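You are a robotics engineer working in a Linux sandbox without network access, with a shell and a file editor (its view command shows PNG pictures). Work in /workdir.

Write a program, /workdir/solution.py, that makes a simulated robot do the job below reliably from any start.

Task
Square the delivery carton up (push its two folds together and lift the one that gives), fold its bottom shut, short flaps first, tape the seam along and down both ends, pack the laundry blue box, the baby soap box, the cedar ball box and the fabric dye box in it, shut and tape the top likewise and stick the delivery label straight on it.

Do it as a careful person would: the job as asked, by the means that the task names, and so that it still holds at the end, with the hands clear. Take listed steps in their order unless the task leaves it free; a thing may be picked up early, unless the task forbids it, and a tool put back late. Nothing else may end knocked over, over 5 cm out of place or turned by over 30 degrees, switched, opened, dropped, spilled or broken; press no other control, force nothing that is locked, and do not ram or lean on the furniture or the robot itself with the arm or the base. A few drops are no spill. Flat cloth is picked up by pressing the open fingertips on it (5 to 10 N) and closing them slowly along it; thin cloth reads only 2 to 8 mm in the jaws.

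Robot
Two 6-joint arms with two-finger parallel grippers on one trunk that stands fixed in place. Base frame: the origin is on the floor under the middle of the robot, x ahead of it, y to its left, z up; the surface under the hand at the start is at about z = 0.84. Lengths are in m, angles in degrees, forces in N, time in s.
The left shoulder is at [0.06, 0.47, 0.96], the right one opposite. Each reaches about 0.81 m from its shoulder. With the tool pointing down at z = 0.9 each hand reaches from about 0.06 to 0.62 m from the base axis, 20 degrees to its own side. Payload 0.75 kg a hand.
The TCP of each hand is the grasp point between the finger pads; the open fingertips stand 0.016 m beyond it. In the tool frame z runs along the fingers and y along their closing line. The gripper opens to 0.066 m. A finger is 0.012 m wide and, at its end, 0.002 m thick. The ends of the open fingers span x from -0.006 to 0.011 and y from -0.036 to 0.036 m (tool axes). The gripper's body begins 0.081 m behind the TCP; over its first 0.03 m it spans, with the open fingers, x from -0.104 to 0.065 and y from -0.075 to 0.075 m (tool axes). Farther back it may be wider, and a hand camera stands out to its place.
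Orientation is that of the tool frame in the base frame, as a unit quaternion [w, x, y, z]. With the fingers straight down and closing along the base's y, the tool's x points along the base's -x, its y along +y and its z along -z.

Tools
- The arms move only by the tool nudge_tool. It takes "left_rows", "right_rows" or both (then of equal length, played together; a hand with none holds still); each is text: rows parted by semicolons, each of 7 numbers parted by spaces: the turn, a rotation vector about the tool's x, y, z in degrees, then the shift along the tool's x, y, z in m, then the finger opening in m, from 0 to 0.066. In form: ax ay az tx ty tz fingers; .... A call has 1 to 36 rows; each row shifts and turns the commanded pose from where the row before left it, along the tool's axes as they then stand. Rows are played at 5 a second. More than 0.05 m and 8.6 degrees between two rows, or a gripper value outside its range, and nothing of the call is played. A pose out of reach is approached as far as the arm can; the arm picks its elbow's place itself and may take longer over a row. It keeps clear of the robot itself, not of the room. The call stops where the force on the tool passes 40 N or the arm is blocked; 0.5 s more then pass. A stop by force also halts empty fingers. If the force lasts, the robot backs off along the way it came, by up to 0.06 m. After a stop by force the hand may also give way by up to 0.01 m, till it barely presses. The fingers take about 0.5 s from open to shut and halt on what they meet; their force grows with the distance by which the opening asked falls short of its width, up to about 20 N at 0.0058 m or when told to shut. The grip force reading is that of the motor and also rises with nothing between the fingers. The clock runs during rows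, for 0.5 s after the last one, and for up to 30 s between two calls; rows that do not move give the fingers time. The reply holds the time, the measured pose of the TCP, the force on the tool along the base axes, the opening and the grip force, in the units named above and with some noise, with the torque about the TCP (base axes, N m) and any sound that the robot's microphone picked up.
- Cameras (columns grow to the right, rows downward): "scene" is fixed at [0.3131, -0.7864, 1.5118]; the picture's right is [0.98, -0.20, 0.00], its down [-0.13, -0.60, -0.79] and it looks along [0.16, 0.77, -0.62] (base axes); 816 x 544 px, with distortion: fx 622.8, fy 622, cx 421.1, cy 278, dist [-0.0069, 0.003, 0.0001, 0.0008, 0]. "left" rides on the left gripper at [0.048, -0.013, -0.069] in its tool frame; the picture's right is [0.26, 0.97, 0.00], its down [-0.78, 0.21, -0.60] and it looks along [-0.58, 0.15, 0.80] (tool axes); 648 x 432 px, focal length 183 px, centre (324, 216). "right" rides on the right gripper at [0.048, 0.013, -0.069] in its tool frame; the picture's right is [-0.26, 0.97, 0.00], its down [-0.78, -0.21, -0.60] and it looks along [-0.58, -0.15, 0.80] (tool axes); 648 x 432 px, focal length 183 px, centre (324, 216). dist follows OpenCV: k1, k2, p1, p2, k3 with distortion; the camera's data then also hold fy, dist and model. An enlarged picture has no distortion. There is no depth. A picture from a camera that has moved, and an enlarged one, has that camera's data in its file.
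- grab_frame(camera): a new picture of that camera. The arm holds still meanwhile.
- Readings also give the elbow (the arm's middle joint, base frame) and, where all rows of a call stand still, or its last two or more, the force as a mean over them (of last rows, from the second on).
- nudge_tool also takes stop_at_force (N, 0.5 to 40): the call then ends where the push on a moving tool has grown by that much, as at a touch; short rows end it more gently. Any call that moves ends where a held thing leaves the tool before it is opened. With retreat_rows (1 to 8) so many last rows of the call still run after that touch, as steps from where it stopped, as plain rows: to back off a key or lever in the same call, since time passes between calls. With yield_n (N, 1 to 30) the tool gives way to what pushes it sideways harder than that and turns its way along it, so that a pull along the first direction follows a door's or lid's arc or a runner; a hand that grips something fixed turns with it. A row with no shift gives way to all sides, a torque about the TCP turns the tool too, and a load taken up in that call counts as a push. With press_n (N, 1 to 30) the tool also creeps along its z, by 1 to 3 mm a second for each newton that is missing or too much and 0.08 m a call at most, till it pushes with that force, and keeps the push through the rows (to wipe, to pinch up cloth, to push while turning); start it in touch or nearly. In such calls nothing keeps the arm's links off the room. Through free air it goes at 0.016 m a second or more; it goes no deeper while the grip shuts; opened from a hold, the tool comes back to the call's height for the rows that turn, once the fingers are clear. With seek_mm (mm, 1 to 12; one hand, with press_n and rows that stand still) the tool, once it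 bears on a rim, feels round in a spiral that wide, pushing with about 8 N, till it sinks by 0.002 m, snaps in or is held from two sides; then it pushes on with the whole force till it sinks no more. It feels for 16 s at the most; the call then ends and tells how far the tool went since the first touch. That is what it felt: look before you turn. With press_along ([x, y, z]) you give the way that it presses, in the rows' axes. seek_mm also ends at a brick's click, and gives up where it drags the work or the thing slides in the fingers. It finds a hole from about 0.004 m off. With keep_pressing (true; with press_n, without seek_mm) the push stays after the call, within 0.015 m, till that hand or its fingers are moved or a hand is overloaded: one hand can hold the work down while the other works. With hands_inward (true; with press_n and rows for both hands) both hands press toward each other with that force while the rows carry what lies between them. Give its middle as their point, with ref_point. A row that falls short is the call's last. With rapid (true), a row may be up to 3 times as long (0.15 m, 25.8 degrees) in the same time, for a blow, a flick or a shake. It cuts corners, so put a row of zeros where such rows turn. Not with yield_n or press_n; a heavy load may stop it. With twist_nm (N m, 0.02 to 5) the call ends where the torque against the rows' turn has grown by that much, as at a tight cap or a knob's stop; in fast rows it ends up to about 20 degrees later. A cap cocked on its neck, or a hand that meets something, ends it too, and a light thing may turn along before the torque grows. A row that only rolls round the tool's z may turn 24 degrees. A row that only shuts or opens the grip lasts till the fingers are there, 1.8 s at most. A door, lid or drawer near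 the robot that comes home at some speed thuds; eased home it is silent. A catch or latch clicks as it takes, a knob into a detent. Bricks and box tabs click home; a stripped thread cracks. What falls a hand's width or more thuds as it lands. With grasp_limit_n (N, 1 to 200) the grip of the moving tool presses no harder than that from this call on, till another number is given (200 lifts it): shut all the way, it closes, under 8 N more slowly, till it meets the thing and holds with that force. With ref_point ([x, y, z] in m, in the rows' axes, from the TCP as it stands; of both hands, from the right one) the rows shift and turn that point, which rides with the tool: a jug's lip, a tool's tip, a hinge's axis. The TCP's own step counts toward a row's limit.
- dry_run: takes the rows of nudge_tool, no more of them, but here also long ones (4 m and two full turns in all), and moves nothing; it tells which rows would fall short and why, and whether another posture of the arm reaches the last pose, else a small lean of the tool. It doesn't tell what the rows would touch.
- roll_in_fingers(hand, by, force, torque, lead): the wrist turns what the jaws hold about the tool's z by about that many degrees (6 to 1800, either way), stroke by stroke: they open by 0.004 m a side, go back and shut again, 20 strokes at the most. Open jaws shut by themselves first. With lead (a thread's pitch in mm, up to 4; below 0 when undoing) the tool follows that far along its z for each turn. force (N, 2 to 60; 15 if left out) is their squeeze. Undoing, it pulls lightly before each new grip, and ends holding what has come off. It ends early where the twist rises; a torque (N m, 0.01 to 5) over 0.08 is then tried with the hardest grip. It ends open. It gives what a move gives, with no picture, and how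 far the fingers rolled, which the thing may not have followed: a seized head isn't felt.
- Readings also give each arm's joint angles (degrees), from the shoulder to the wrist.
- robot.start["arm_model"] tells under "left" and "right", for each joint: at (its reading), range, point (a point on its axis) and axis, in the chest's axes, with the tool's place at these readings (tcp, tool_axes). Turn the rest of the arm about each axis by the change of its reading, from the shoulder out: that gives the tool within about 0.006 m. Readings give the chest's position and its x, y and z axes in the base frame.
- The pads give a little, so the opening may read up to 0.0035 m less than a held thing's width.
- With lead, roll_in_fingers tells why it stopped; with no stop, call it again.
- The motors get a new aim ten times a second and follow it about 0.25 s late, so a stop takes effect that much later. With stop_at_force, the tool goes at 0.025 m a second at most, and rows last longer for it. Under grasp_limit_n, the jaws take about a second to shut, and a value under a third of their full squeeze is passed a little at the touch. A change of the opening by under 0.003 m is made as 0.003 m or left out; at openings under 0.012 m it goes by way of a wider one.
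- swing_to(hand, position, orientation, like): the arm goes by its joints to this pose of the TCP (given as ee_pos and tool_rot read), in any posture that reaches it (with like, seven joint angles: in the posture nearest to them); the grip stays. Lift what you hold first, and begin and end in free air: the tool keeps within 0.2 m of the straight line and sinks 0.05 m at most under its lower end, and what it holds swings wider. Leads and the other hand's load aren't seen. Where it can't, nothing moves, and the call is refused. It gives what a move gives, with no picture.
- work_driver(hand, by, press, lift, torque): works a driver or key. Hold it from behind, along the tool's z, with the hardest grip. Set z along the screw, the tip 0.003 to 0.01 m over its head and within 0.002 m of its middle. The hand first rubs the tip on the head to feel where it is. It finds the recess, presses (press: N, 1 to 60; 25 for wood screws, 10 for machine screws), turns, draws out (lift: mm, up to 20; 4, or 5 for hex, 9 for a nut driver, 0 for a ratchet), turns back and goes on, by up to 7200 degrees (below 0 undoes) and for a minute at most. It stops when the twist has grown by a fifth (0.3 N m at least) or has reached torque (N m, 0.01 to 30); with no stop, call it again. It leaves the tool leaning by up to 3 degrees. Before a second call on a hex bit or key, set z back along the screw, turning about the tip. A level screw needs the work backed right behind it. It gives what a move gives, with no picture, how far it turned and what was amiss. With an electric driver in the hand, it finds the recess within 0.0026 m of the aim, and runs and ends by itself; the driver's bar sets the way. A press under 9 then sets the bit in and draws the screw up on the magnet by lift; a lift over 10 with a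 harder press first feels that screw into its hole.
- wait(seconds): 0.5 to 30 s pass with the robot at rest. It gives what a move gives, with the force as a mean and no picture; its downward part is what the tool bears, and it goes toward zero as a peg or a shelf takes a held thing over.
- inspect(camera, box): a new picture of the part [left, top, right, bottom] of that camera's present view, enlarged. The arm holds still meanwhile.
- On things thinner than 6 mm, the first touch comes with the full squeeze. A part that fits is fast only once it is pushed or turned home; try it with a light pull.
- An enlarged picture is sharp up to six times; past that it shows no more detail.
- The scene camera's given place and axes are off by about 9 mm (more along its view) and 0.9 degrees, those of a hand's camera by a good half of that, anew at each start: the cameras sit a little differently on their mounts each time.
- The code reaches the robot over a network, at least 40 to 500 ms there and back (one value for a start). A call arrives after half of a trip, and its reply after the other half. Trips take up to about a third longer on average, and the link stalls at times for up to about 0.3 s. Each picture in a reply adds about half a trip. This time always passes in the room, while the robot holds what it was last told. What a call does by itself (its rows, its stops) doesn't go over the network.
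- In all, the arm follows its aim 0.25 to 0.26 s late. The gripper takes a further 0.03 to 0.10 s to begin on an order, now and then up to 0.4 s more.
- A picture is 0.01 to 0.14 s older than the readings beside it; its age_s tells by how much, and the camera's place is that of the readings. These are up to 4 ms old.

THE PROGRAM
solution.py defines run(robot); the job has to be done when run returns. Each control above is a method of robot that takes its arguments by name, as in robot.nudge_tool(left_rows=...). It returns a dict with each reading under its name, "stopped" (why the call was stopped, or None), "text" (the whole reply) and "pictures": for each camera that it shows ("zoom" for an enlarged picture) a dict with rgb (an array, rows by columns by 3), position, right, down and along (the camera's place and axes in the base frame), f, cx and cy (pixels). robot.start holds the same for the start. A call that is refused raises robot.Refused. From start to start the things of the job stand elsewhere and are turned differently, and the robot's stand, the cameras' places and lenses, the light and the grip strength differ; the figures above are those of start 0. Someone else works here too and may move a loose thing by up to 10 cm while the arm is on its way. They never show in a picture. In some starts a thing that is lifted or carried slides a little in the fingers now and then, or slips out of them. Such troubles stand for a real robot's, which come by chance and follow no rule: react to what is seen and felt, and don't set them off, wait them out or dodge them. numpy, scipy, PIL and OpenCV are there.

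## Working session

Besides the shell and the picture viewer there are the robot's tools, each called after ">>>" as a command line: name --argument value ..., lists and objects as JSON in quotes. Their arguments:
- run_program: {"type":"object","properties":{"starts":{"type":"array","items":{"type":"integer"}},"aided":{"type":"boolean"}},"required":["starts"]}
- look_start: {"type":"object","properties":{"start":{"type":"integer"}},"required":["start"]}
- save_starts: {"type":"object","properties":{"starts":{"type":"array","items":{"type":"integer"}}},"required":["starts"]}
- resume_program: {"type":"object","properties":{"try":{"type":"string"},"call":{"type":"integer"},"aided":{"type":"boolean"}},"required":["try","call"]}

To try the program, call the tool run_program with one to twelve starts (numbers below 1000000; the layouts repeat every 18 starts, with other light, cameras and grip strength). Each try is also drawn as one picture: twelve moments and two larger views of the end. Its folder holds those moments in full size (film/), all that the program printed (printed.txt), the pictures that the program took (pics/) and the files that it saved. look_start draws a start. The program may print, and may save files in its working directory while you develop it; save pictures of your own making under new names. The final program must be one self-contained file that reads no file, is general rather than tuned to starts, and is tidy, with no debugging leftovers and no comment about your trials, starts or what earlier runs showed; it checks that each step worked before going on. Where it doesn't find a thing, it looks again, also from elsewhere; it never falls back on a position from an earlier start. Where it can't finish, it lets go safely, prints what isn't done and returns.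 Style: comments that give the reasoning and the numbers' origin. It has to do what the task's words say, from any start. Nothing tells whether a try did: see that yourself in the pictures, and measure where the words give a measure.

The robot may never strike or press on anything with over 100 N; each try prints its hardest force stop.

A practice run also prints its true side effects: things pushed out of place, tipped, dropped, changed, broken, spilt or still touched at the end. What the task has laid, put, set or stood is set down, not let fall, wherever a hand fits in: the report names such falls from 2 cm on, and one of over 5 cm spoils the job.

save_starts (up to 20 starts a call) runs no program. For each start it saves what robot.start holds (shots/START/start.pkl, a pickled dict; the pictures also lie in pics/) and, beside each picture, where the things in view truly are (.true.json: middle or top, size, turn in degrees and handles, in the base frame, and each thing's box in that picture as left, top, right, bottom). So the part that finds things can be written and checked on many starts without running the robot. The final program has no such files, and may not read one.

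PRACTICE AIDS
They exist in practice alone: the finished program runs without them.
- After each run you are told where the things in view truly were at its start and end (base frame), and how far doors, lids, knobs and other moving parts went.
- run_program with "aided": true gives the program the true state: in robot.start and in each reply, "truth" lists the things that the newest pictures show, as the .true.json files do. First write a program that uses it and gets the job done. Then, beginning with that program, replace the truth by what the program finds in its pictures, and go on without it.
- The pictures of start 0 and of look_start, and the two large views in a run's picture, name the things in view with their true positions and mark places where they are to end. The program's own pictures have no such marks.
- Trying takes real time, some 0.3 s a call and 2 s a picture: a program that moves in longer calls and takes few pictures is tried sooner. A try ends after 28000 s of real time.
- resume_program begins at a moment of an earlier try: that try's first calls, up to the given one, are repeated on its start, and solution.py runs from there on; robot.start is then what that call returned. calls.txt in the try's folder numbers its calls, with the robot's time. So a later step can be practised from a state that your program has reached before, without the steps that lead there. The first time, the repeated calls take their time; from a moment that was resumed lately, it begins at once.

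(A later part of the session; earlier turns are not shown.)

```bash
cd /workdir; cat src/b_arm.py src/d_ways.py
```

```text
from a_geom import *
# ---------------------------------------------------------------- the arms

# Link lengths and joint ranges as robot.start["arm_model"] gives them, taken back to all joints at zero.
UPPER_ARM, FOREARM, HAND = vec(0.0595, 0, 0.3), 0.3, 0.2
JOINT_LOW, JOINT_HIGH = vec(-175, -104, 2, -175, -105, -175), vec(175, 70, 178, 175, 126, 175)
LINKS = ((rot_z, 2, 0 * X), (rot_y, 1, 0 * X), (rot_y, 1, UPPER_ARM), (rot_z, 2, 0.2 * Z), (rot_y, 1, 0.1 * Z),
         (rot_z, 2, 0.07 * Z))
# Mass (kg) and its centre for the links after the waist: typical for an arm of this build.
MASSES = ((1, 0.80, vec(0.02, 0, 0.227)), (2, 0.39, 0.105 * Z), (3, 0.27, 0.05 * Z), (4, 0.13, 0.047 * Z),
          (5, 0.60, vec(-0.015, 0, 0.045)))
# A joint rests off its command by SAG per N m of weight, and trails it by STICK plus DRAG per N m
# (degrees, fitted to the readings against the commands).
SAG = vec(0.31, 0.22, 0.12, 0.55, 0.25, 0.3)
STICK = vec(0.16, 0.50, 0.35, 0.22, 0.26, 0.19)
DRAG = vec(0, 0.10, 0.04, 0, 0, 0)
OPEN = 0.066
TIP = 0.016  # the fingertips stand this far beyond the TCP
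# Beyond this distance from shoulder to wrist, the joints' friction alone reads as 40 N and stops the arm.
REACH = 0.555
# A finger, measured in pictures. Per row: the tool's z, half its width, and where its inner and its outer face are.
FINGER = np.array([(TIP, 0.006, 0, 0.002), (0.006, 0.009, 0.001, 0.007), (-0.006, 0.013, 0.002, 0.012),
                   (-0.02, 0.017, 0.004, 0.018), (-0.035, 0.021, 0.005, 0.024), (-0.05, 0.027, 0.007, 0.027),
                   (-0.07, 0.021, 0.007, 0.027)])


def tip(point, R):
    """The tool's pose that puts the fingertips at a point."""
    return Pose(point - R[:, 2] * TIP, R)


def finger_points(opening, steps=1):
    """Points on both fingers, in tool axes."""
    rings = np.array([[(0.002 + sx * wide, sy * (opening / 2 + y), z) for y in (inner, outer) for sx in (-1, 0, 1)
                       for sy in (-1, 1)] for z, wide, inner, outer in FINGER])
    return np.concatenate([np.linspace(a, b, steps + 1)[1:] for a, b in zip(rings, rings[1:])] + [rings[:1]]).reshape(-1, 3)


# The finger rail, the motor, the camera block on its bracket, and the wrist (tool axes, measured in pictures).
HAND_BLOCKS = np.array([span((-0.025, 0.027), (-0.075, 0.075), (-0.097, -0.072)),
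                        span((-0.038, 0.015), (-0.035, 0.035), (-0.13, -0.08)),
                        span((-0.07, -0.035), (-0.02, 0.02), (-0.132, -0.108)),
                        span((-0.107, -0.064), (-0.023, 0.023), (-0.135, -0.09)),
                        span((-0.025, 0.025), (-0.03, 0.03), (-0.2, -0.13))])


def edge_points(blocks, step=0.018):
    points = []
    for B in blocks:
        for a, b in EDGES:
            points += list(np.linspace(B[a], B[b], 2 + int(norm(B[a] - B[b]) / step)))
    return np.unique(np.round(points, 5), axis=0)


def rod(a, b, width):
    along = unit(b - a)
    return block((a + b) / 2, (width, width, norm(b - a)), axes(along, X if abs(along[0]) < 0.9 else Y))


class Arm:
    """One arm. Poses and joint angles here are true ones; `error` is what the motors' readings lack."""

    def __init__(self, name):
        self.name = name
        self.side = 1 if name == 'left' else -1
        self.shoulder = vec(0.06, 0.47 * self.side, 0.96)
        self.signs = vec(-self.side, 1, 1, -self.side, 1, -self.side)  # the left arm's roll joints count backward
        self.error = np.zeros(6)
        self.base = self.drawn = Pose(self.shoulder)  # where the arm truly stands, and where its controller has it
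        self.mount = np.zeros(6)  # the hand camera's shift (mm) and turn (degrees) on its mount
        stalk = span((0.025, 0.064), (-0.013 * self.side - 0.012, -0.013 * self.side + 0.012), (-0.088, -0.064))
        self.blocks = np.concatenate([HAND_BLOCKS, [stalk]])
        self.body = edge_points(self.blocks)
        self.load = None  # (mass, centre in tool axes, opening when it was gripped) of what is carried
        self.grip = OPEN
        self.trail = np.zeros(6)  # per joint, from -1 to 1: the way it last moved
        self.trim = np.zeros(6)  # what the model of sag and friction lacks at the present place
        self.read = self.q = self.pose = self.force = self.opening = self.goal = self.q_goal = self.sent = None

    def has_lost_load(self):
        return bool(self.load) and self.opening < self.load[2] / 2

    def frames(self, q, base=None):
        """Each joint's point, the axes after it and its own axis; and the tool's pose."""
        p, R, joints = (base or self.base).p, (base or self.base).R, []
        for angle, (rot, axis, offset) in zip(q, LINKS):
            p = p + R @ offset
            R = R @ rot(angle)
            joints.append((p, R, R[:, axis]))
        return joints, Pose(p + R[:, 2] * (HAND - 0.07), R)

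    def forward(self, q, base=None):
        return self.frames(q, base)[1]

    def stretch(self, pose):
        """Distance from shoulder to wrist; the arm is straight at 0.606 m."""
        return norm(pose.p - pose.R[:, 2] * HAND - self.shoulder)

    def postures(self, pose, margin=0.0):
        """The joint angles that give this pose, elbow up: none, one or two."""
        pose = self.base.inv() * pose
        w = pose.p - pose.R[:, 2] * HAND
        upper = norm(UPPER_ARM)
        c = (w @ w - upper ** 2 - FOREARM ** 2) / (2 * upper * FOREARM)
        if abs(c) > 1:
            return []
        bend, crank = math.acos(c), math.atan2(UPPER_ARM[0], UPPER_ARM[2])
        lean = math.atan2(math.hypot(w[0], w[1]), w[2]) - math.atan2(FOREARM * math.sin(bend), upper + FOREARM * c)
        arm = np.degrees([math.atan2(w[1], w[0]), lean - crank, bend + crank])
        M = (rot_z(arm[0]) @ rot_y(arm[1] + arm[2])).T @ pose.R
        found = [np.r_[arm, np.degrees([math.atan2(s * M[1, 2], s * M[0, 2]),
                                        math.atan2(s * math.hypot(M[0, 2], M[1, 2]), M[2, 2]),
                                        math.atan2(s * M[2, 1], -s * M[2, 0])])] for s in (1, -1)]
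        return [q for q in found if (q - self.error > JOINT_LOW + margin).all()
                and (q - self.error < JOINT_HIGH - margin).all()]

    def posture(self, pose, like):
        return min(self.postures(pose, 1.0), key=lambda q: np.abs(q - like).sum(), default=None)

    def courses(self, poses, margin=4.0):
        """The ways to go through all these poses without a jump of the joints: each a list of postures."""
        found = []
        for q in self.postures(poses[0], margin):
            way = [q]
            for pose in poses[1:]:
                way += [q for q in self.postures(pose, margin) if np.abs(q - way[-1]).max() < 45][:1]
            if len(way) == len(poses):
                found.append(way)
        return found

    def with_roll(self, pose, q):
        """The posture near q that keeps q's forearm roll, has the fingertips where `pose` has them, and its axes
        as nearly as that allows."""
        def miss(change):
            at = self.forward(q + np.insert(change, 3, 0))
            return np.r_[(at.ahead(TIP).p - pose.ahead(TIP).p) * 3000, turn_of(at.R @ pose.R.T)]

        return q + np.insert(least_squares(miss, np.zeros(5)).x, 3, 0)

    def weight(self, q):
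        """The torque of gravity about each joint."""
        joints, tool = self.frames(q)
        masses = [(link, mass, joints[link][0] + joints[link][1] @ centre) for link, mass, centre in MASSES]
        if self.load:
            masses.append((5, self.load[0], tool(self.load[1])))
        return vec(*[sum(9.81 * mass * (axis[1] * (at[0] - p[0]) - axis[0] * (at[1] - p[1]))
                         for link, mass, at in masses if link >= j) for j, (p, _, axis) in enumerate(joints)])

    def command(self, q):
        """The pose to command so that the arm truly comes to q, against its sag and friction."""
        torque = self.weight(q)
        lead = self.trail * (STICK + DRAG * np.abs(torque)) - SAG * torque + self.trim
        return self.forward(q - self.error + lead, self.drawn)

    def pressing(self, pose, force):
        """The pose to aim for so that the fingertips, kept at `pose` by what they touch, push with `force`."""
        q = self.posture(pose, self.q_goal)
        if q is None:
            return pose
        at = pose.ahead(TIP).p
        return self.forward(q + SAG * vec(*[axis @ np.cross(at - p, force) for p, _, axis in self.frames(q)[0]]))

    def points(self, pose, opening=None, fingers=True):
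        tips = finger_points(self.grip if opening is None else opening)
        return pose(np.concatenate([self.body, tips]) if fingers else self.body)

    def limbs(self, q):
        """Upper arm, forearm and wrist housing as blocks."""
        joints = self.frames(q)[0]
        elbow, wrist, R = joints[2][0], joints[4][0], joints[3][1]
        return np.array([rod(self.shoulder, elbow, 0.07), rod(elbow, wrist, 0.055),
                         block(wrist + R @ vec(0, 0, -0.015), (0.075, 0.085, 0.09), R)])

    def solid(self, q, opening=None):
        """The whole arm as blocks."""
        half = (self.grip if opening is None else opening) / 2
        fingers = [span((0.002 - wide, 0.002 + wide), sorted((s * (half + inner), s * (half + outer))), z)
                   for s in (-1, 1) for wide, inner, outer, z in ((0.011, 0, 0.009, (0, TIP)),
                                                                  (0.019, 0.002, 0.02, (-0.028, 0)),
                                                                  (0.027, 0.004, 0.027, (-0.072, -0.028)))]
        return np.concatenate([self.limbs(q), self.forward(q)(np.concatenate([self.blocks, fingers]))])


class Rig:
    """Both arms, driven in true poses."""

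    def __init__(self, robot):
        self.robot = robot
        self.left, self.right = self.arms = Arm('left'), Arm('right')
        self.reply = None
        self.heard = {'rip': 0, 'snap': 0}  # how often the tape has been heard coming off its roll, and being cut
        self.mount = np.zeros(6)  # the scene camera's shift (mm) and turn (degrees)
        self.tints = dict.fromkeys(('scene', 'left', 'right'), (1, 1, 1))
        self.take(robot.start)
        for arm in self.arms:
            arm.grip = arm.opening
            self.adopt(arm)

    def take(self, reply):
        self.reply = reply
        for arm in self.arms:
            if arm.name + '_ee_pos' in reply:
                angles = reply[arm.name + '_joint angles']
                arm.read = vec(*angles[:2], *angles[3:]) * arm.signs
                arm.told = Pose(reply[arm.name + '_ee_pos'], from_quat(reply[arm.name + '_tool_rot']))
                arm.force = vec(*reply.get(arm.name + '_mean force', reply[arm.name + '_contact_force']))
                arm.opening = reply[arm.name + '_opening']
            arm.q = arm.read + arm.error
            arm.pose = arm.forward(arm.q) + (arm.told.p - arm.forward(arm.read, arm.drawn).p)
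        return reply

    def adopt(self, arm):
        """After a stop the command is not known; it is taken to be the one that holds the arm where it is."""
        arm.trail, arm.trim = np.zeros(6), np.zeros(6)
        arm.goal, arm.q_goal, arm.sent = arm.pose, arm.q, arm.command(arm.q)

    def swing(self, arm, q):
        """Go straight by the joints to a posture, through free air."""
        trail, arm.trail, arm.trim = arm.trail, np.clip((q - arm.q) / 2, -1, 1), np.zeros(6)
        sent, angles = arm.command(q), [float(a) for a in (q - arm.error) * arm.signs]
        try:
            reply = self.take(self.robot.swing_to(hand=arm.name, position=[float(c) for c in sent.p],
                                                  orientation=to_quat(sent.R), like=angles[:2] + [0.0] + angles[2:]))
        except self.robot.Refused as refusal:
            # It refuses wide arcs, and ways close by the other arm. Rows cannot pass the straight wrist.
            print('refused', arm.name, arm.q_goal.round(), q.round(), refusal)
            arm.trail, far = trail, np.abs(q - arm.q_goal).max()
            if far < 60 and q[4] * arm.q_goal[4] > 0:
                return self.follow({arm: np.linspace(arm.q_goal, q, 2 + int(far / 5))[1:]})
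            if far < 25:
                raise Stopped(f'the {arm.name} arm cannot swing: {refusal}')
            between = max((arm.q_goal + (q - arm.q_goal) * share for share in (0.4, 0.6)), key=lambda at: abs(at[4]))
            self.swing(arm, between)
            return self.swing(arm, q)
        arm.goal, arm.q_goal, arm.sent = arm.forward(q), q, sent
        short = reply['stopped'] or norm(arm.pose.p - arm.goal.p) > 0.03
        if short:
            self.adopt(arm)
        self.check_loads()
        if short:
            raise Stopped(f'the {arm.name} arm was stopped on its way: {reply["stopped"]}')

    def check_loads(self):
        for arm in self.arms:
            if arm.has_lost_load():
                raise Lost(f'what the {arm.name} hand held has slipped out')

    def rows(self, arm, pose, grip):
        """The rows of nudge_tool that take an arm on to a true pose, or to a posture."""
        q, pose = (arm.posture(pose, arm.q_goal), pose) if isinstance(pose, Pose) else (pose, arm.forward(pose))
        if q is None or (np.abs(q - arm.q_goal).max() > 60 and abs(q[4]) > 22):
            raise Trouble(f'the {arm.name} hand cannot reach {pose.p.round(3)}')
        step = q - arm.q_goal
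        if abs(step[3]) > 20:  # with the wrist nearly straight, the forearm has to roll far; it does so in stages
            first = self.rows(arm, arm.with_roll(pose, arm.q_goal + step * 18 / abs(step[3])), grip)
            return first + self.rows(arm, pose, grip)
        arm.trail = np.clip(arm.trail + step / 0.12, -1, 1)
        arm.trim = arm.trim * math.exp(-np.abs(step).max() / 25)
        sent = arm.command(q)
        local = arm.sent.inv() * sent
        arm.goal, arm.q_goal, arm.sent, arm.grip = pose, q, sent, grip
        spin = turn_of(local.R)
        parts = math.ceil(max(norm(local.p) / 0.048, norm(spin) / 8.3, 1e-6))
        return ['%.4f %.4f %.4f %.6f %.6f %.6f %.4f' % (*spin / parts, *turn(-spin * k / parts) @ local.p / parts, grip)
                for k in range(parts)]

    def move(self, ways, speed=0.12, spin=30.0, hold=0, **options):
        """Move each arm through its list of poses, the arms' legs in step. A number in a list sets the jaws."""
        ways = {arm: way if isinstance(way, list) else [way] for arm, way in ways.items()}
        state = {arm: (arm.goal, arm.grip) for arm in ways}
        paths = {arm: [] for arm in ways}
        for leg in range(max(map(len, ways.values()))):
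            ends, count = {}, 1
            for arm, way in ways.items():
                item = way[min(leg, len(way) - 1)]
                pose, grip = state[arm]
                ends[arm] = (item if isinstance(item, tuple) else (item, grip) if isinstance(item, Pose)
                             else (pose, item))
                step = pose.inv() * ends[arm][0]
                count = max(count, math.ceil(5 * max(norm(step.p) / speed, norm(turn_of(step.R)) / spin) - 1e-6),
                            3 if ends[arm][1] != grip else 1)
            for arm in ways:
                paths[arm] += [(state[arm][0].toward(ends[arm][0], k / count), ends[arm][1])
                               for k in range(1, count + 1)]
            state = ends
        steps = [{arm: paths[arm][k] for arm in ways} for k in range(len(paths[next(iter(ways))]))]
        steps += steps[-1:] * hold
        for _ in range(4):
            done, stop = self.play(steps, options)
            if not stop:
                return
            # A flap that slides off a finger is also told as a held thing leaving; that is no reason to end.
            if 'left the tool' not in stop:
                break
            steps = steps[done:]
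        raise Stopped(f'a move was stopped: {stop}')

    def follow(self, ways, **options):
        """Play postures, one a row: for ways on which a wrist goes straight, where poses would be ambiguous."""
        stop = self.play([{arm: (q, arm.grip) for arm, q in zip(ways, postures)} for postures in zip(*ways.values())],
                         options)[1]
        if stop:
            raise Stopped(f'a move was stopped: {stop}')

    def play(self, steps, options):
        """Send the steps, 36 rows a call. Returns how many were done, and why the rest was not."""
        arms = list(steps[0])
        saved = [dict(vars(arm)) for arm in arms]
        rows, owner = {arm: [] for arm in arms}, []
        try:
            for index, step in enumerate(steps):
                some = {arm: self.rows(arm, *step[arm]) for arm in arms}
                count = max(map(len, some.values()))
                owner += [index] * count
                for arm in arms:
                    rows[arm] += some[arm] + ['0 0 0 0 0 0 %.4f' % arm.grip] * (count - len(some[arm]))
        except Trouble:
            for arm, state in zip(arms, saved):
                vars(arm).update(state)
            raise
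        for first in range(0, len(owner), 36):
            text = {arm.name + '_rows': '; '.join(rows[arm][first:first + 36]) for arm in arms}
            reply = self.take(self.robot.nudge_tool(**text, **options))
            for sound in self.heard:
                self.heard[sound] += len(re.findall(rf'\b{sound}\b', reply['text']))
            short = re.search(r'hand out of reach.*', reply['text'])
            stop = reply['stopped'] or short and short[0]
            if stop:
                row = re.search(r'row (\d+)', stop)
                done = owner[min(first + (int(row[1]) - 1 if row else 0), len(owner) - 1)]
                for arm in arms:
                    self.adopt(arm)
                    arm.grip = steps[done][arm][1]
                break
        else:
            done, stop = len(steps), None
        self.check_loads()
        return done, stop

    def settle(self, *arms, within=0.0012, tries=3):
        """In free air: take out what the readings still lack of the goal."""
        for _ in range(tries):
            off = [arm for arm in arms if norm(arm.goal.p - arm.pose.p) > within]
            if not off:
                return
            for arm in off:
                lack = arm.q_goal - arm.q
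                lack = np.where(np.abs(lack) > 0.07, np.clip(lack, -2, 2), 0)
                onward = lack * arm.trail > 0.5 * np.abs(lack)
                arm.trim = arm.trim + np.where(onward, lack, 0)
                arm.trail = np.where(lack != 0, np.sign(lack), arm.trail)
            self.move({arm: arm.goal for arm in off})
from c_things import *
# ---------------------------------------------------------------- ways through the room


def gap_to(arm, q, blocks, held=()):
    """How near the arm, and the points it holds (tool axes), come to any of the blocks."""
    joints, tool = arm.frames(q)
    elbow, wrist = joints[2][0], joints[4][0]
    near = blocks[distances(np.array([tool.p, wrist, (elbow + wrist) / 2]), blocks).min(1) < (0.35 if len(held) else 0.2)]
    if not len(near):
        return 0.06
    hand = arm.points(tool) if not len(held) else np.concatenate([arm.points(tool), tool(held)])
    # The forearm and the wrist count as a chain of balls.
    chain = np.concatenate([np.linspace(elbow, wrist, 9), np.linspace(wrist, tool.ahead(-0.13).p, 3)])
    radius = np.r_[[0.05], [0.035] * 5, [0.05] * 4, 0.04, 0.035]
    return min(distances(hand, near).min(), (distances(chain, near) - radius).min(), 0.06)


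def find_way(arm, start, end, blocks, held, clear):
    """Joint postures from start to end, such that the straight joint moves between them are free."""
    ends = [(q, arm.forward(q), min(clear, gap_to(arm, q, blocks, held) - 0.003)) for q in (start, end)]
    farthest = max([REACH] + [arm.stretch(pose) + 0.002 for _, pose, _ in ends])
    reach = vec(0.6, 0.6, 0.45, 0.2, 0.22, 0.11) * math.pi / 180  # how far a degree of each joint moves the hand

    def free(a, b):
        count = 2 + int(np.abs(a - b) @ reach / 0.02)
        for k in sorted(range(1, count), key=lambda k: -(k & -k)):
            q = a + (b - a) * k / count
            need = min([clear] + [gap + 0.15 * (np.abs(q - at) @ reach) for at, _, gap in ends])
            if gap_to(arm, q, blocks, held) < need:
                return False
        # swing_to refuses a way that strays 0.2 m from the straight line or sinks 0.05 m under its ends.
        p, r = arm.forward(a).p, arm.forward(b).p
        between = [(k, arm.forward(a + (b - a) * k).p) for k in (0.25, 0.5, 0.75)]
        return all(norm(m - p - (r - p) * k) < 0.17 and m[2] > min(p[2], r[2]) - 0.035 for k, m in between)

    if free(start, end):
        return [end]
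    # Postures drawn back and up from each end, then ever more scattered ones, are tried as stations.
    random = np.random.default_rng(round(clear * 1000))
    trees = [[(start, [])], [(end, [])]]
    for attempt in range(400):
        side = attempt % 2
        root, path = trees[side][random.integers(len(trees[side])) if attempt > 12 else 0]
        pose = arm.forward(root)
        if attempt < 12:
            back, up = ((0.06, 0.06), (0, 0.1), (0.1, 0), (0.1, 0.15), (0, 0.22), (0.2, 0.2))[attempt // 2]
            q = arm.posture(pose.ahead(-back) + up * Z, root)
        else:
            q = arm.posture(pose + random.normal(0, 0.07, 3) + 0.05 * Z, root)
            if q is not None and attempt % 4 > 1:
                q = q + (trees[1 - side][0][0] - q) * vec(1, 0, 0, 1, 1, 1) * random.random(6)
        if (q is None or len(path) > 2 or arm.stretch(arm.forward(q)) > farthest
                or gap_to(arm, q, blocks, held) < clear or not free(root, q)):
            continue
        trees[side].append((q, path + [q]))
        for other, rest in sorted(trees[1 - side], key=lambda node: len(node[1]))[:8]:
            if free(q, other):
                first, second = (path + [q], rest) if side == 0 else (rest, path + [q])
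                return first + second[::-1] + [end]
    return None


def travel(rig, arm, pose, blocks, like=None, held=()):
    """Bring the hand to a pose in free air, round the blocks and the other arm."""
    other = rig.arms[arm is rig.left]
    blocks = np.concatenate([blocks, other.solid(other.q)])
    postures = arm.postures(pose, 2.0)
    if like is not None:
        postures = sorted(postures, key=lambda q: np.abs(q - like).sum())[:1]
    for clear, end in itertools.product((0.025, 0.015, 0.008), sorted(postures, key=lambda q: np.abs(q - arm.q).sum())):
        way = find_way(arm, arm.q, end, blocks, held, clear)
        if way:
            for q in way:
                rig.swing(arm, q)
            return
    raise Trouble(f'the {arm.name} hand has no free way to {pose.p.round(3)}')
```

```bash
cd /workdir; cat src/h_look.py src/c_things.py
```

```text
from f_calibrate import *
# ---------------------------------------------------------------- looking

PLATFORM = span((-0.3, 0.2), (-0.7, 0.7), (0.7, 0.833))  # what the arms stand on
WORK_AREA = vec(0.47, -0.1, TABLE)  # the middle of what both hands reach; the search for the carton starts here
CAMERA = vec(0.048, 0, -0.069)  # where a hand's camera rides, but for 13 mm to the side
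IN_JAWS = vec(8, 1.5, 8, 1.5, 8, 1.5)  # how a held thing may sit off, in tool axes: the jaws fix it along their line
HELD_DOWN = vec(8, 8, 3, 2, 2, 2)  # how the carton may slide and tip under the hands
LYING_STILL = vec(15, 15, 0.5, 0.1, 0.1, 8)  # how far a thing on the table may be from its guess: mm and degrees


class Looking:
    def blocks(self, without=None):
        """Everything that stands in the room, as far as it is known."""
        return np.concatenate([self.room, self.things(without)])

    def things(self, without=None, carried=False):
        known = [thing for thing in (self.carton, self.gun, self.label, self.feeder, *self.boards, *self.boxes)
                 if thing and thing.pose and thing is not without and (carried or not thing.holder)]
        return np.concatenate([np.zeros((0, 8, 3))] + [thing.blocks() for thing in known])

    def travel(self, arm, pose, grip=None, like=None):
        if grip is not None and grip != arm.grip:
            self.rig.move({arm: float(grip)})
        for tries_left in (2, 1, 0):
            try:
                return travel(self.rig, arm, pose, self.blocks(), like, self.held[arm.name])
            except Stopped:
                if not tries_left:
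                    raise

    def rest(self, arm):
        """Fold the arm up at its own side, out of the other one's way and of the scene camera's view."""
        q = vec(15 * arm.side, -25, 110, 0, 70, 0)
        self.travel(arm, arm.forward(q), None if arm.load else OPEN, q)

    def shot(self, camera):
        return View(self.rig.take(self.robot.grab_frame(camera=camera))['pictures'][camera], self.rig, camera)

    def watch(self, arm, point, distance, swerve=0, dip=45):
        """Take a picture of a point from about that far, from the arm's own side or `swerve` degrees round."""
        other = self.rig.arms[arm is self.left]
        blocks = np.concatenate([self.blocks(), other.solid(other.q)])
        toward = heading(point - arm.shoulder) + swerve
        for more, steeper, round_ in itertools.product((0, 0.05, 0.1, 0.18), (0, -12, 12, -24), (0, -20, 20)):
            # The free part of the picture is centred 14 degrees off the fingers' direction.
            eye = Pose(point, aim(toward + round_, dip + steeper)).ahead(-distance - more)
            pose = eye * Pose(R=rot_y(14)) * Pose(-CAMERA)
            q = arm.posture(pose, vec(0, 0, 90, 0, 0, 0))
            if (q is not None and arm.stretch(pose) < REACH and abs(q[4]) > 10
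                    and gap_to(arm, q, blocks, self.held[arm.name]) > 0.035):
                if norm(pose.p - arm.pose.p) > 0.015 or np.abs(q - arm.q).max() > 6 or arm.grip < OPEN:
                    self.travel(arm, pose, None if arm.load else OPEN, q)
                break
        return self.shot(arm.name)

    def find_flat_carton(self):
        """Find the flat carton, and calibrate the arms and the cameras on it."""
        rig = self.rig
        for swerve in (0, 25, -25):
            views = [self.watch(arm, WORK_AREA, 0.42, swerve * arm.side, 50) for arm in rig.arms] + [self.shot('scene')]
            start = vec(WORK_AREA[0], WORK_AREA[1] + WIDE / 2, 0)
            found = sweep_for(views, flat_blocks(start), ['tan'], 0.24, range(-24, 25, 8), step=0.012)[0] * on_table(start)
            place = vec(*found.p[:2], heading(found.R[:, 0]))
            self.carton = lying(found, 2)
            views = []
            for arm, other in (rig.arms, rig.arms[::-1]):
                self.rest(other)
                if arm is self.left:
                    self.rest(arm)
                    views.append(self.shot('scene'))
                for q in calibration_postures(arm, self.carton.pose.p, self.blocks()):
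                    self.travel(arm, arm.forward(q), like=q)
                    views.append(self.shot(arm.name))
            place, agreement = calibrate(rig, views, place)
            rig.take({})
            for arm in rig.arms:
                arm.q_goal, arm.goal = arm.q, arm.pose
            self.carton = lying(on_table(place), 2)
            print('calibrated', place, np.round(agreement, 2))
            if min(np.sort(agreement[1:10])[2], np.sort(agreement[10:])[2]) > 0.75:
                return views
        raise Trouble('the flat carton was not found')

    def fit_thing(self, thing, views, guess, spread=LYING_STILL, frame=Pose(), **options):
        """The pose near a guess, both in the axes of `frame`, that agrees best with the views, and how well it does."""
        def pose(values):
            return nudged(values, guess.p) * guess

        values, _, agreement = fit(views, lambda values: (frame * pose(values))(thing.shape), np.zeros(6), spread,
                                   thing.colours, self.things(thing, True), step=min(0.008, thing.size[1] / 10), **options)
        return pose(values), agreement

    def support(self, point):
        """The height of the table, or of the board, under a point."""
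        over = [board for board in self.boards if board.pose
                and (np.abs(board.pose.inv()(point)[:2]) < board.size[:2] / 2).all()]
        return TABLE + BOARD * bool(over)

    def search(self, thing, views, guess, reach, turns, enough=0.6):
        """Look for a thing on the table up to `reach` from a guess. Notes where it is, and tells how well it agrees, or 0."""
        pose, agreement = self.fit_thing(thing, views, guess)
        if agreement < enough + 0.2:
            for motion in sweep_for(views, guess(thing.shape), thing.colours, reach, turns, self.things(thing, True),
                                    min(0.008, thing.size[1] / 8))[:5]:
                pose, agreement = max((pose, agreement), self.fit_thing(thing, views, motion * guess), key=lambda pair: pair[1])
                if agreement > enough + 0.25:
                    break
        self.seen(thing, views, pose, agreement)
        if agreement > enough:
            thing.pose = pose
        return agreement * (agreement > enough)

    def survey(self):
        """Find everything on the table."""
        views = self.find_flat_carton()
        flat = self.carton.blocks()
        (near, right, _), (far, left, _) = flat.min((0, 1)), flat.max((0, 1))
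        over_table = [view for view in views if view.pose.p[0] > near]
        (self.table_edge, self.table_slant), _, agreement = fit(
            over_table, lambda values: Pose((values[0], 0, TABLE), rot_z(values[1]))(span((0, 1), (-1.5, 1.5), (-0.001, 0))[None]),
            vec(near - 0.04, 0), vec(0.05, 1), ['white'], flat, (70, 25, 8, 4), step=0.02)
        print('edge', self.table_edge, agreement)
        corners = (self.table_edge, right - 0.35), (far + 0.1, left + 0.35)
        for swerve in (0, 30, -30):
            roll = spot(views, ['tape'], *corners, TABLE + 0.05, 0.1)
            goods = np.mean([spot(views, box.colours, *corners, TABLE + 0.035, 0.04) for box in self.boxes], 0)
            close = [self.watch(self.right, roll - 0.07 * X, 0.3, swerve + more, dip) for more, dip in ((0, 75), (45, 60))]
            self.rest(self.right)
            close += [self.watch(self.left, goods + 0.02 * X, 0.3, swerve + more, dip) for more, dip in ((30, 55), (-15, 70))]
            views += close
            found = [self.gun.pose or self.search(self.gun, close[:2], Pose(vec(*(roll - ROLL)[:2], TABLE + BOARD + 0.029)), 0.04, range(-40, 41, 10))]
            for box in self.boxes:
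                guess = Pose(spot(close[2:], box.colours, *corners, TABLE + BOARD + box.size[2] / 2, 0.04))
                found.append(box.pose or self.search(box, close[2:] + views[:1], guess, 0.02, range(0, 180, 15)))
            guess = Pose(spot(views, ['dark'], goods[:2] - (0, 0.15), goods[:2] + (0.3, 0.15), TABLE + BOARD + FEEDER[2] / 2, 0.1))
            found.append(self.feeder.pose or self.search(self.feeder, close[2:] + views[:1], guess, 0.05, range(-20, 21, 10), 0.35))
            top = (self.feeder.pose or guess) * Pose((-0.025, 0, FEEDER[2] / 2))
            found.append(self.label.pose or self.search(self.label, close[2:] + views[:1], top, 0.04, range(-10, 11, 5), 0.5))
            for board, middle, pair in zip(self.boards, (roll - ROLL, goods + 0.09 * X), (close[:2], close[2:])):
                found.append(board.pose or self.search(board, pair + views[:1], Pose(vec(*middle[:2], TABLE + BOARD)), 0.06, range(-20, 21, 5), 0.4))
            if all(found):
                break
        else:
            raise Trouble('not all the things of the job were found')
        # The instruction sheet leans away behind the carton; the hands keep out of that wedge.
        self.room = np.array([PLATFORM, on_table((self.table_edge, 0, self.table_slant))(span((0, 0.8), (-0.9, 0.9), (-0.14, 0))),
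                              Pose((far + 0.09, (left + right) / 2, TABLE), rot_y(30))(span((0, 0.2), (-0.25, 0.2), (0, 0.35)))])

    def see(self, thing, arm, distance=0.24, dip=65):
        """Find a thing that lies on the table anew; someone may have moved it by 0.1 m. Looks from three sides."""
        views = []
        for swerve in (0, 35, -35):
            views.append(self.watch(arm, thing.pose(thing.shape).mean((0, 1)), distance + abs(swerve) / 400, swerve, dip))
            if self.search(thing, views, thing.pose, 0.12 if swerve else 0.02, range(-45, 46, 15)):
                return
        raise Trouble(f'the {thing.name} was not found')

    def stays(self, thing, arm, within=0.004):
        """From where the hand is now, just before it takes a thing: is that still where it was seen?"""
        before = thing.pose
        return self.search(thing, [self.shot(arm.name)], before, 0.01, (0,), 0.5) and np.abs(
            thing.pose(thing.shape) - before(thing.shape)).max() < within

    def shots(self, *cameras):
        return [self.shot(camera) for camera in cameras]

    def see_held(self, thing, views):
        """Measure how a thing sits in the jaws. It may have slid down between them, or swung about their line."""
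        hand = thing.holder.pose
        spread = IN_JAWS * (1 if thing is self.gun else vec(1, 1, 1, 3, 1, 3))  # a box is held at the fingertips only
        down = unit((hand.R.T @ -Z) * (1, 0, 1))
        pose, agreement = thing.in_hand, 0
        for slide, swing in itertools.product((0, 0.015, 0.03), (0, 18, -18, 36, -36, 54, -54)):
            guess = (thing.in_hand + down * slide).turned(swing * Y, thing.pinch)
            found, score = self.fit_thing(thing, views, guess, spread, hand)
            if score > agreement + 0.08:
                pose, agreement = found, score
            if agreement > 0.65:
                break
        self.seen(thing, views, hand * pose, agreement)
        if agreement > 0.5:
            thing.in_hand = pose
            self.held[thing.holder.name] = pose(edge_points(thing.parts, 0.03))
        return agreement > 0.5

    def fit_carton(self, views, guess, spread=LYING_STILL):
        taped = guess.flaps[BOTTOM].max() > 45
        place = place_of(guess) if guess.lies else guess.pose

        def model(values):
            pose = nudged(values[:6], place.p) * place
            return lying(pose, values[6]) if guess.lies else Carton(pose, values[6], [guess.flaps[BOTTOM], values[7:]])

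        prior = np.r_[np.zeros(6), guess.shear, guess.flaps[TOP]]
        spread = np.r_[spread, 0.3 if taped or guess.shear < 5 else 8, [10] * 4]
        values, _, agreement = fit(views, lambda values: model(values).blocks(), prior, spread, guess.colours,
                                   self.things(self.carton, True), (20, 10, 5, 3))
        return model(values), agreement

    def find_carton(self, views, guesses, enough):
        """The carton that agrees best with the views, from guesses of which the likeliest comes first.

        If none agrees well enough where it is guessed, each is also tried up to 0.12 m and 30 degrees from there."""
        carton, agreement = guesses[0], 0
        for moved in (False, True):
            for guess in guesses if agreement < enough else ():
                motions = sweep_for(views, guess.blocks(), guess.colours, 0.12, range(-30, 31, 10))[:2] if moved else [Pose()]
                for motion in motions:
                    found, score = self.fit_carton(views, Carton(motion * guess.pose, guess.shear, guess.flaps))
                    if score > agreement + 0.04:
                        carton, agreement = found, score
        # Of two flaps that were pushed together, one may have stayed behind.
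        for wall in np.flatnonzero(np.abs(guesses[-1].flaps[TOP] - carton.flaps[TOP]) > 20):
            mixed = carton.copy()
            mixed.flaps[TOP, wall] = guesses[-1].flaps[TOP, wall]
            found, score = self.fit_carton(views, mixed)
            if score > agreement + 0.04:
                carton, agreement = found, score
        self.seen_carton(views, carton, agreement)
        return carton, agreement

    def short_flap_angle(self, views, wall):
        """A folded short flap is not on the carton's outline, but its edge shows bright against the dark inside."""
        carton, angles = self.carton, np.arange(56, 112)
        edge = [[(x, FLAP + beyond, 0) for x in np.linspace(-0.06, 0.06, 13)] for beyond in (-0.003, 0.003)]
        points = np.array([carton.flap(wall, angle)(edge) for angle in angles])
        contrast, in_the_way = 0, np.delete(carton.blocks(), (3 * RIGHT + 2, 3 * LEFT + 2), 0)
        for view in views:
            seen = view.sees(points.reshape(-1, 3), in_the_way).reshape(points.shape[:-1]).all(1)
            bright = np.log(view.sample(view.pixels(points)).mean(-1) + 20)
            contrast = contrast + (seen * np.clip(bright[:, 0] - bright[:, 1], -0.6, 0.6)).sum(1)
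        return angles[gaussian_filter1d(contrast, 1.5).argmax()] if contrast.max() > 4 else carton.flaps[TOP, wall]

    def see_carton(self, *others):
        """Draw both hands back, and find the carton's place and its folds from them. `others` is how else it may be."""
        views = []
        for swerve in (0, 25, -25):
            middle = self.carton.blocks().mean((0, 1))
            views += [self.watch(arm, middle, 0.36, swerve, 45) for arm in self.rig.arms if not arm.load]
            views += [] if swerve else [self.shot('scene')]
            carton, agreement = self.find_carton(views, [self.carton, *others], 0.72)
            if agreement > 0.6:
                self.carton = carton
                for wall in (RIGHT, LEFT):
                    if carton.flaps[TOP, wall] > 72 and carton.flaps[TOP, [FAR, NEAR]].max() < 25:
                        carton.flaps[TOP, wall] = self.short_flap_angle(views, wall)
                return
        raise Trouble('the carton was not found as it should be')

    def carton_stays(self):
        """From where the hands are now, just before they touch the carton: is it still where it was seen?"""
        carton, agreement = self.find_carton(self.shots('left', 'right', 'scene'), [self.carton], 0.55)
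        # From so near, with the hands in the way, a corner may seem up to 10 mm off.
        if agreement > 0.55 and np.abs(carton.blocks()[::3] - self.carton.blocks()[::3]).max() > 0.015:
            self.carton = carton
            raise Trouble('the carton has been moved')

    def track_carton(self):
        """While the left hand holds the carton's lid down: follow how it has slid or tipped. Returns the views."""
        views = self.shots('left', 'scene')
        carton, agreement = self.fit_carton(views, self.carton, HELD_DOWN)
        self.seen_carton(views, carton, agreement)
        if agreement < 0.4:
            raise Trouble('the carton is no longer under the left hand')
        if agreement > 0.6:
            self.carton.pose = carton.pose
        return views

    def carry(self, arm, thing, mass, pinch=TIP):
        """Note that the hand now holds the thing, at that z of the tool. The jaws have squared and centred it."""
        seat = arm.pose.inv() * thing.pose
        seat = seat.turned(np.degrees(np.cross(seat.R[:, 1], Y)) * np.sign(seat.R[1, 1]), pinch * Z)
        thing.holder, thing.in_hand, thing.pinch = arm, seat - Y * seat(thing.handle)[1], pinch * Z
        arm.load = (mass, thing.in_hand.p, arm.opening)
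        self.held[arm.name] = thing.in_hand(edge_points(thing.parts, 0.03))

    def let_go(self, thing):
        arm = thing.holder
        thing.pose, thing.holder = arm.pose * thing.in_hand, None
        arm.load, self.held[arm.name] = None, ()

    def set_down(self, thing, place, opening, like=None):
        """Lay a held thing on the table, as it has been seen to sit in the jaws."""
        rig, arm = self.rig, thing.holder
        low = place * thing.in_hand.inv()
        self.travel(arm, low + 0.09 * Z, like=like)
        rig.move({arm: low + 0.025 * Z}, speed=0.08)
        rig.settle(arm)
        rig.move({arm: low}, speed=0.03)
        self.let_go(thing)
        thing.pose = place
        rig.move({arm: [opening, low + 0.11 * Z]}, speed=0.08)

    def seen_carton(self, views, carton, agreement):
        pass

    def seen(self, thing, views, pose, agreement):
        pass
from b_arm import *
# ---------------------------------------------------------------- the things

TABLE = 0.84
CARD = 0.0035
LONG, WIDE, FLAP = 0.22, 0.15, 0.076  # the carton inside, and the length of its flaps
HINGE = (0.0505, 0.0467)  # the long and the short flaps' creases, from the middle of the walls
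END, SIDE, LID = LONG / 2 + CARD, WIDE / 2 + CARD, HINGE[0] + CARD / 2  # half the shut carton's outside
BOTTOM, TOP = 0, 1
FAR, RIGHT, NEAR, LEFT = range(4)  # the walls, as the carton stands before the robot


class Carton:
    """Four walls and eight flaps. Its axes: x along the seam, z from bottom to top, from the middle of the walls.

    Walls count round from the one that starts on the table. `shear` is 2 degrees flat and 90 square;
    a flap is at 0 in line with its wall and at 90 shut."""

    name, colours, holder = 'carton', ['card', 'tape'], None

    def __init__(self, pose, shear=2.0, flaps=None):
        self.pose, self.shear = pose, shear
        self.flaps = np.zeros((2, 4)) if flaps is None else np.array(flaps, float)

    def walls(self):
        """Per wall: the middle of its card, its direction, its outward normal and its length."""
        side = vec(-cosd(self.shear), sind(self.shear), 0) * WIDE
        corners = [LONG / 2 * X - side / 2, -LONG / 2 * X - side / 2, -LONG / 2 * X + side / 2, LONG / 2 * X + side / 2]
        for a, b in zip(corners, corners[1:] + corners[:1]):
            along = unit(b - a)
            out = vec(-along[1], along[0], 0)
            yield (a + b) / 2 + out * CARD / 2, along, out, norm(b - a)

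    def blocks(self):
        """Per wall three blocks: the wall, its bottom flap and its top flap."""
        parts = []
        for i, (middle, along, out, length) in enumerate(self.walls()):
            parts.append(block(middle, (length, CARD, 2 * HINGE[i % 2]), np.column_stack([along, out, Z])))
            for end, up in ((BOTTOM, -Z), (TOP, Z)):
                c, s = cosd(self.flaps[end, i]), sind(self.flaps[end, i])
                parts.append(block(middle + up * HINGE[i % 2] + (up * c - out * s) * FLAP / 2,
                                   (length - 2 * CARD, CARD, FLAP),
                                   np.column_stack([along, out * c + up * s, up * c - out * s])))
        return self.pose(np.array(parts))

    def flap(self, wall, angle):
        """The axes of an upper flap at that angle: along its crease, out to its edge, out of its outer face."""
        middle, along, out, _ = list(self.walls())[wall]
        c, s = cosd(angle), sind(angle)
        return self.pose * Pose(middle + Z * HINGE[wall % 2], np.column_stack([along, Z * c - out * s, out * c + Z * s]))

    def copy(self):
        return Carton(self.pose, self.shear, self.flaps)

    def come_to_rest(self):
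        """Stand level on the table again, after a hand has tipped it."""
        self.pose = Pose(self.pose.p, rot_z(self.seam))
        self.pose += Z * (TABLE - self.blocks()[..., 2].min())

    def touch(self, wall, angle, along, radius, R, opening, face=1):
        """The tool's pose with the fingers just touching an upper flap, on its outer (1) or inner (-1) face."""
        flap = self.flap(wall, angle)
        pose = tip(flap((along, radius, 0)), R)
        points = (flap.inv() * pose)(finger_points(opening, 5))
        over = (np.abs(points[:, 0]) < (LONG, WIDE)[wall % 2] / 2 - CARD) & (np.abs(points[:, 1] - FLAP / 2) < FLAP / 2)
        return pose + flap.R[:, 2] * face * (CARD / 2 - (points[over, 2] * face).min())

    @property
    def lies(self):
        return abs(self.pose.R[2, 2]) < 0.5

    @property
    def seam(self):
        return heading(self.pose.R[:, 0])


LYING = np.column_stack([Y, Z, X])  # the lying carton's axes in those of its place


def lying(place, shear):
    """The carton lying on its long wall. `place` is the middle of that wall's underside; its x points to the top."""
    return Carton(place * Pose((0, -cosd(shear) * WIDE / 2, CARD + sind(shear) * WIDE / 2), LYING), shear)


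def place_of(carton):
    return carton.pose * lying(Pose(), carton.shear).pose.inv()


# The tape gun's axes: x from the handle to the nose, y toward the roll, from the middle of its outline.
ROLLER, ROLLER_RADIUS = vec(0.141, -0.0495, 0), 0.0125
ROLL, ROLL_RADIUS = vec(0.035, 0.0085, 0), 0.054
HANDLE = vec(-0.072, -0.0165, 0)  # where it is held
GUN_BLOCKS = np.array([span((-0.153, -0.02), (-0.028, -0.005), (-0.015, 0.015)),
                       span((-0.019, 0.089), (-0.046, 0.063), (-0.03, 0.03)),
                       span((0.089, 0.154), (-0.062, -0.01), (-0.03, 0.03))])
# What shows red or orange of it: the handle, and the roll as a prism of 20 sides.
GUN_SHAPE = np.array([span((-0.153, -0.029), (-0.0275, -0.0055), (-0.015, 0.015))]
                     + [block(ROLL, (1.99 * ROLL_RADIUS, 0.315 * ROLL_RADIUS, 0.048), rot_z(a)) for a in range(0, 180, 18)])
BOARD = 0.011  # the boards' thickness
LABEL = vec(0.114, 0.076, 0.0004)
FEEDER = vec(0.118, 0.12, 0.075)
GOODS = (('laundry blue box', 'blue', (0.07, 0.042, 0.036)), ('baby soap box', 'pink', (0.08, 0.046, 0.034)),
         ('cedar ball box', 'green', (0.074, 0.044, 0.038)), ('fabric dye box', 'purple', (0.066, 0.04, 0.032)))


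class Thing:
    """A rigid thing: a cuboid of that size with x along its length, unless its parts are given."""

    def __init__(self, name, colours, size, parts=None, shape=None, handle=0 * X):
        self.name, self.colours, self.size, self.handle = name, colours, vec(*size), handle
        self.parts = block((0, 0, 0), size)[None] if parts is None else parts
        self.shape = self.parts if shape is None else shape  # the parts that have its colours
        self.pose = self.holder = self.in_hand = self.pinch = None

    def blocks(self):
        return (self.holder.pose * self.in_hand if self.holder else self.pose)(self.parts)
```

```bash
cd /workdir; ls runs | tail -12; cat runs/115_start22/log.txt | tail -40; cat dev/job.py | head -120
```

```text
112_start16
112_start22
112_start9
114_start22
115_start12
115_start18
115_start19
115_start20
115_start21
115_start22
115_start23
115_start9
TROUBLE six tries to fold the long top flaps failed call 886
 at call 886 achieve:73 < go:81
Traceback (most recent call last):

 File "/workdir/dev/job.py", line 81, in go
 try: j.survey() if name=='survey' else j.clear_away() if name=='end' else j.achieve(*j.steps()[STEPS.index(name)-1])
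 ~~~~~~~~~^^^^^^^^^^^^^^^^^^^^^^^^^^^^^^^^^

 File "/workdir/src/z_job.py", line 73, in achieve
 raise Trouble(f'six tries to {goal} failed')

a_geom.Trouble: six tries to fold the long top flaps failed


During handling of the above exception, another exception occurred:


Traceback (most recent call last):

 File "<frozen runpy>", line 203, in _run_module_as_main

 File "<frozen runpy>", line 88, in _run_code


 File "solution.py", line 3, in run
 def run(robot): go(robot,'survey','end',src='')
 ~~^^^^^^^^^^^^^^^^^^^^^^^^^^^^^

 File "/workdir/dev/job.py", line 82, in go
 except Trouble as e: print('TROUBLE',e,'call',robot._n); j.troubled(); _print('TROUBLE',name,e); return j
 ~~~~~~~~~~^^

 File "/workdir/dev/job.py", line 24, in troubled
 if s.troubles>s.patience: raise SystemError('enough')
 ^^^^^^^^^^^^^^^^^^^^^^^^^^^

SystemError: enough

"""dev: the real Job, with every look compared with the truth and logged"""
from rec import *
import builtins
_print=builtins.print
def _p(*a,**k):
    with open('log.txt','a') as f: _print(re.sub(r' +',' ',' '.join(map(str,a))).replace('[ ','['),file=f)
mm=lambda v,n=0:(np.asarray(v)*1000).round(n).astype(float if n else int)
def fake(T): return type('r',(),{'reply':{'truth':list(T.values())}})()
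STEPS='survey square short crease long tape turn spread pack1 pack2 pack3 pack4 short2 top tape2 home label end'.split()
class Dev(Job):
    real=True; table_slant=-.65; cheat=False; verbose=False
    def __init__(s,robot):
        Job.__init__(s,robot); s.T={}
    def refusals(s,robot): return open('log.txt').read().count('refused') if os.path.exists('log.txt') else 0
    def T_(s,views=()):
        T={}
        for v in views: T.update(v.truth)
        T.update(truth(s.rig)); return T
    def shot(s,c):
        v=Job.shot(s,c); s.T.update(v.truth); return v
    def troubled(s):
        import traceback; print('  at call',s.robot._n,' < '.join(f'{f.name}:{f.lineno}' for f in traceback.extract_tb(sys.exc_info()[2])[::-1]))
        dump(s,'trouble_%03d.pkl'%s.robot._n,s.rig); s.troubles=getattr(s,'troubles',0)+1
        if s.troubles>s.patience: raise SystemError('enough')
    patience=6
    def find_flat_carton(s):
        V=Job.find_flat_carton(s)
        if s.T:
            t=tmodel(fake(s.T)); G=place_of(s.carton)*place_of(t).inv(); p=place_of(t).p; R=rot_z(heading(G.R[:,0]))
            s.rig.gauge=G=Pose(G(p)*(1,1,0)+p*Z-R@p,R)
            for v in V: v.truth={k:h._gauged(t,G) for k,t in v.truth.items()}
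            print('gauge',mm(G(p)-p),round(heading(R[:,0]),1),[a.error.round(1).tolist() for a in s.rig.arms])
        s.log('cal',V); return V
    def log(s,tag,views,*more):
        os.makedirs('looks',exist_ok=True); dump((s,views,*more),'looks/%03d_%s.pkl'%(s.robot._n,tag.replace(' ','_')),s.rig)
    def true_pose(s,thing,views=()):
        T=s.T_(views); t=T.get({'tape gun':'red tape gun'}.get(thing.name,thing.name))
        if not t: return None,None
        if thing is s.gun and thing.holder:
            P=s.right.pose.inv(); c=P(t['centre']); u=unit(c-P(t['handles'][0])-.0165*Y); w=unit(np.cross(u,Y)); return s.right.pose*Pose(c,np.column_stack([u,np.cross(w,u),w])),t
        yaw=t['yaw']+(90 if thing.name[-4:] in('abel','eder','oard') else 0)
        return Pose(vec(*t['centre'])+Z*BOARD/2*thing.name.endswith('board'),rot_z(yaw)),t
    def seen(s,thing,views,pose,agreement):
        P,t=s.true_pose(thing,views); o=[pose.p]
        if P and thing is s.gun and thing.holder:
            I=s.right.pose.inv(); piv=lambda p:'%.1f'%math.degrees(math.asin((I*p).R[2,0])); s.true_in_hand=I*P
            o=['roller err',mm(I(pose(ROLLER))-I(P(ROLLER))),'piv',piv(pose),'true',piv(P),mm((I*P).p)]
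        elif P: o=['err',mm(pose.p-P.p,1),'yaw %.1f'%wrap(heading(pose.R[:,0])-heading(P.R[:,0]),180)]+(['tilt',t['tilt']] if t['tilt'] else [])
        print(f'[{s.robot._n}] see',thing.name.split()[-1 if thing.name[-1]!='x' else 0],'held'*bool(thing.holder),'%.2f'%agreement,*o)
        s.log(thing.name+'_held'*bool(thing.holder),views,thing,pose,P)
    def see_held(s,thing,cams):
        s.true_in_hand=None; ok=Job.see_held(s,thing,cams)
        if s.cheat and thing is s.gun and s.true_in_hand: thing.in_hand=s.true_in_hand
        return ok
    def true_carton(s,views=()):
        T=s.T_(views)
        if not T: return None
        t=s.rig.tc=tmodel(fake(T),getattr(s.rig,'tc',None)); return t if t is None or t.lies else canon(t,s.carton.seam)
    def seen_carton(s,views,c,agreement):
        t=s.true_carton(views); d=lambda a:str(np.round(a).astype(int)).replace('  ',' ')
        print(f'[{s.robot._n}] see carton %.2f'%agreement,mm(c.pose.p),'s %.0f sh %.0f'%(c.seam,c.shear),d(c.flaps[1]),*(['err',mm(c.pose.p-t.pose.p,1),'%.1f %.1f'%(wrap(c.seam-t.seam),c.shear-t.shear),d(c.flaps[1]-t.flaps[1])] if t else []))
        s.log('carton',views,s.carton,c,t)
    def note(s,tag):
        t=s.true_carton() if s.verbose else None
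        if t: print('  ',tag,f'n={s.robot._n}','dC',mm(t.pose.p-s.carton.pose.p),'ds %.0f sh %.0f'%(wrap(t.seam-s.carton.seam),t.shear),t.flaps[1].round().astype(int),*['%s%s op%.0f'%(a.name[0],mm(a.pose.p-a.goal.p),a.opening*1000) for a in s.rig.arms],*heard(s.rig))
    def look(s,tag):
        if not s.verbose or not s.T: return
        c=s.true_carton(); R=s.right; P,_=s.true_pose(s.gun); P=P or R.pose*s.gun.in_hand; Ci=s.carton.pose.inv()
        print('  ',*mm((tag[0],tag[1]-LID)),'dC',mm((Ci*c.pose).p),'ro',mm(c.pose.inv()(P(ROLLER))-LID*Z),'miss',mm(Ci.R@tag[3]),'st',mm(Ci.R@s.steer),'piv%.0f'%math.degrees(math.asin((R.pose.inv()*P).R[2,0])),*[x[7:] for x in heard(s.rig)])
    def tl(s,tag):
        t=truth(s.rig).get('label'); Ci=s.carton.pose.inv()
        if s.verbose: print('  ',tag,t and (mm(Ci(t['centre'])-LID*Z),'yaw %.0f'%wrap(t['yaw']-90-s.carton.seam,180),t['tilt']),'tips',*[mm(Ci(a.pose.ahead(TIP).p)-LID*Z) for a in s.rig.arms],*heard(s.rig))
def go(robot,first='survey',last='end',src=None,**kw):
    """src: run folder whose state before step `first` is taken up"""
    import traceback; builtins.print=_p
    if src: j=undump(f'/workdir/runs/{src}/before_{first}.pkl',robot); j.rig.take(robot.start)
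    else: j=Dev(robot)
    vars(j).update(kw); t=time.time(); j.rig.job=j
    for name in STEPS[STEPS.index(first):STEPS.index(last)+1]:
        dump(j,f'before_{name}.pkl',j.rig); print(f'== {name} call {robot._n} t={time.time()-t:.0f} made {robot._n-1-j.refusals(robot)}')
        try: j.survey() if name=='survey' else j.clear_away() if name=='end' else j.achieve(*j.steps()[STEPS.index(name)-1])
        except Trouble as e: print('TROUBLE',e,'call',robot._n); j.troubled(); _print('TROUBLE',name,e); return j
    if name!='end': dump(j,f'before_{STEPS[STEPS.index(name)+1]}.pkl',j.rig)
    print('== finished call',robot._n,'made',robot._n-1-j.refusals(robot)); return j
def at_call(j,run,n):
    """put the arms of an undumped job where they were at that call"""
    for l in open(f'/workdir/runs/{run}/texts.txt'):
        if l.startswith(f'#{n} '):
            for a in j.rig.arms:
                g=eval(re.search(a.name+r'_joint angles: (\[.*?\])',l)[1]); a.read=vec(*g[:2],*g[3:])*a.signs; a.q=a.q_goal=a.read+a.error; a.pose=a.goal=a.forward(a.q); a.grip=a.opening=float(re.search(a.name+r'_opening: ([\d.]+)',l)[1])
```

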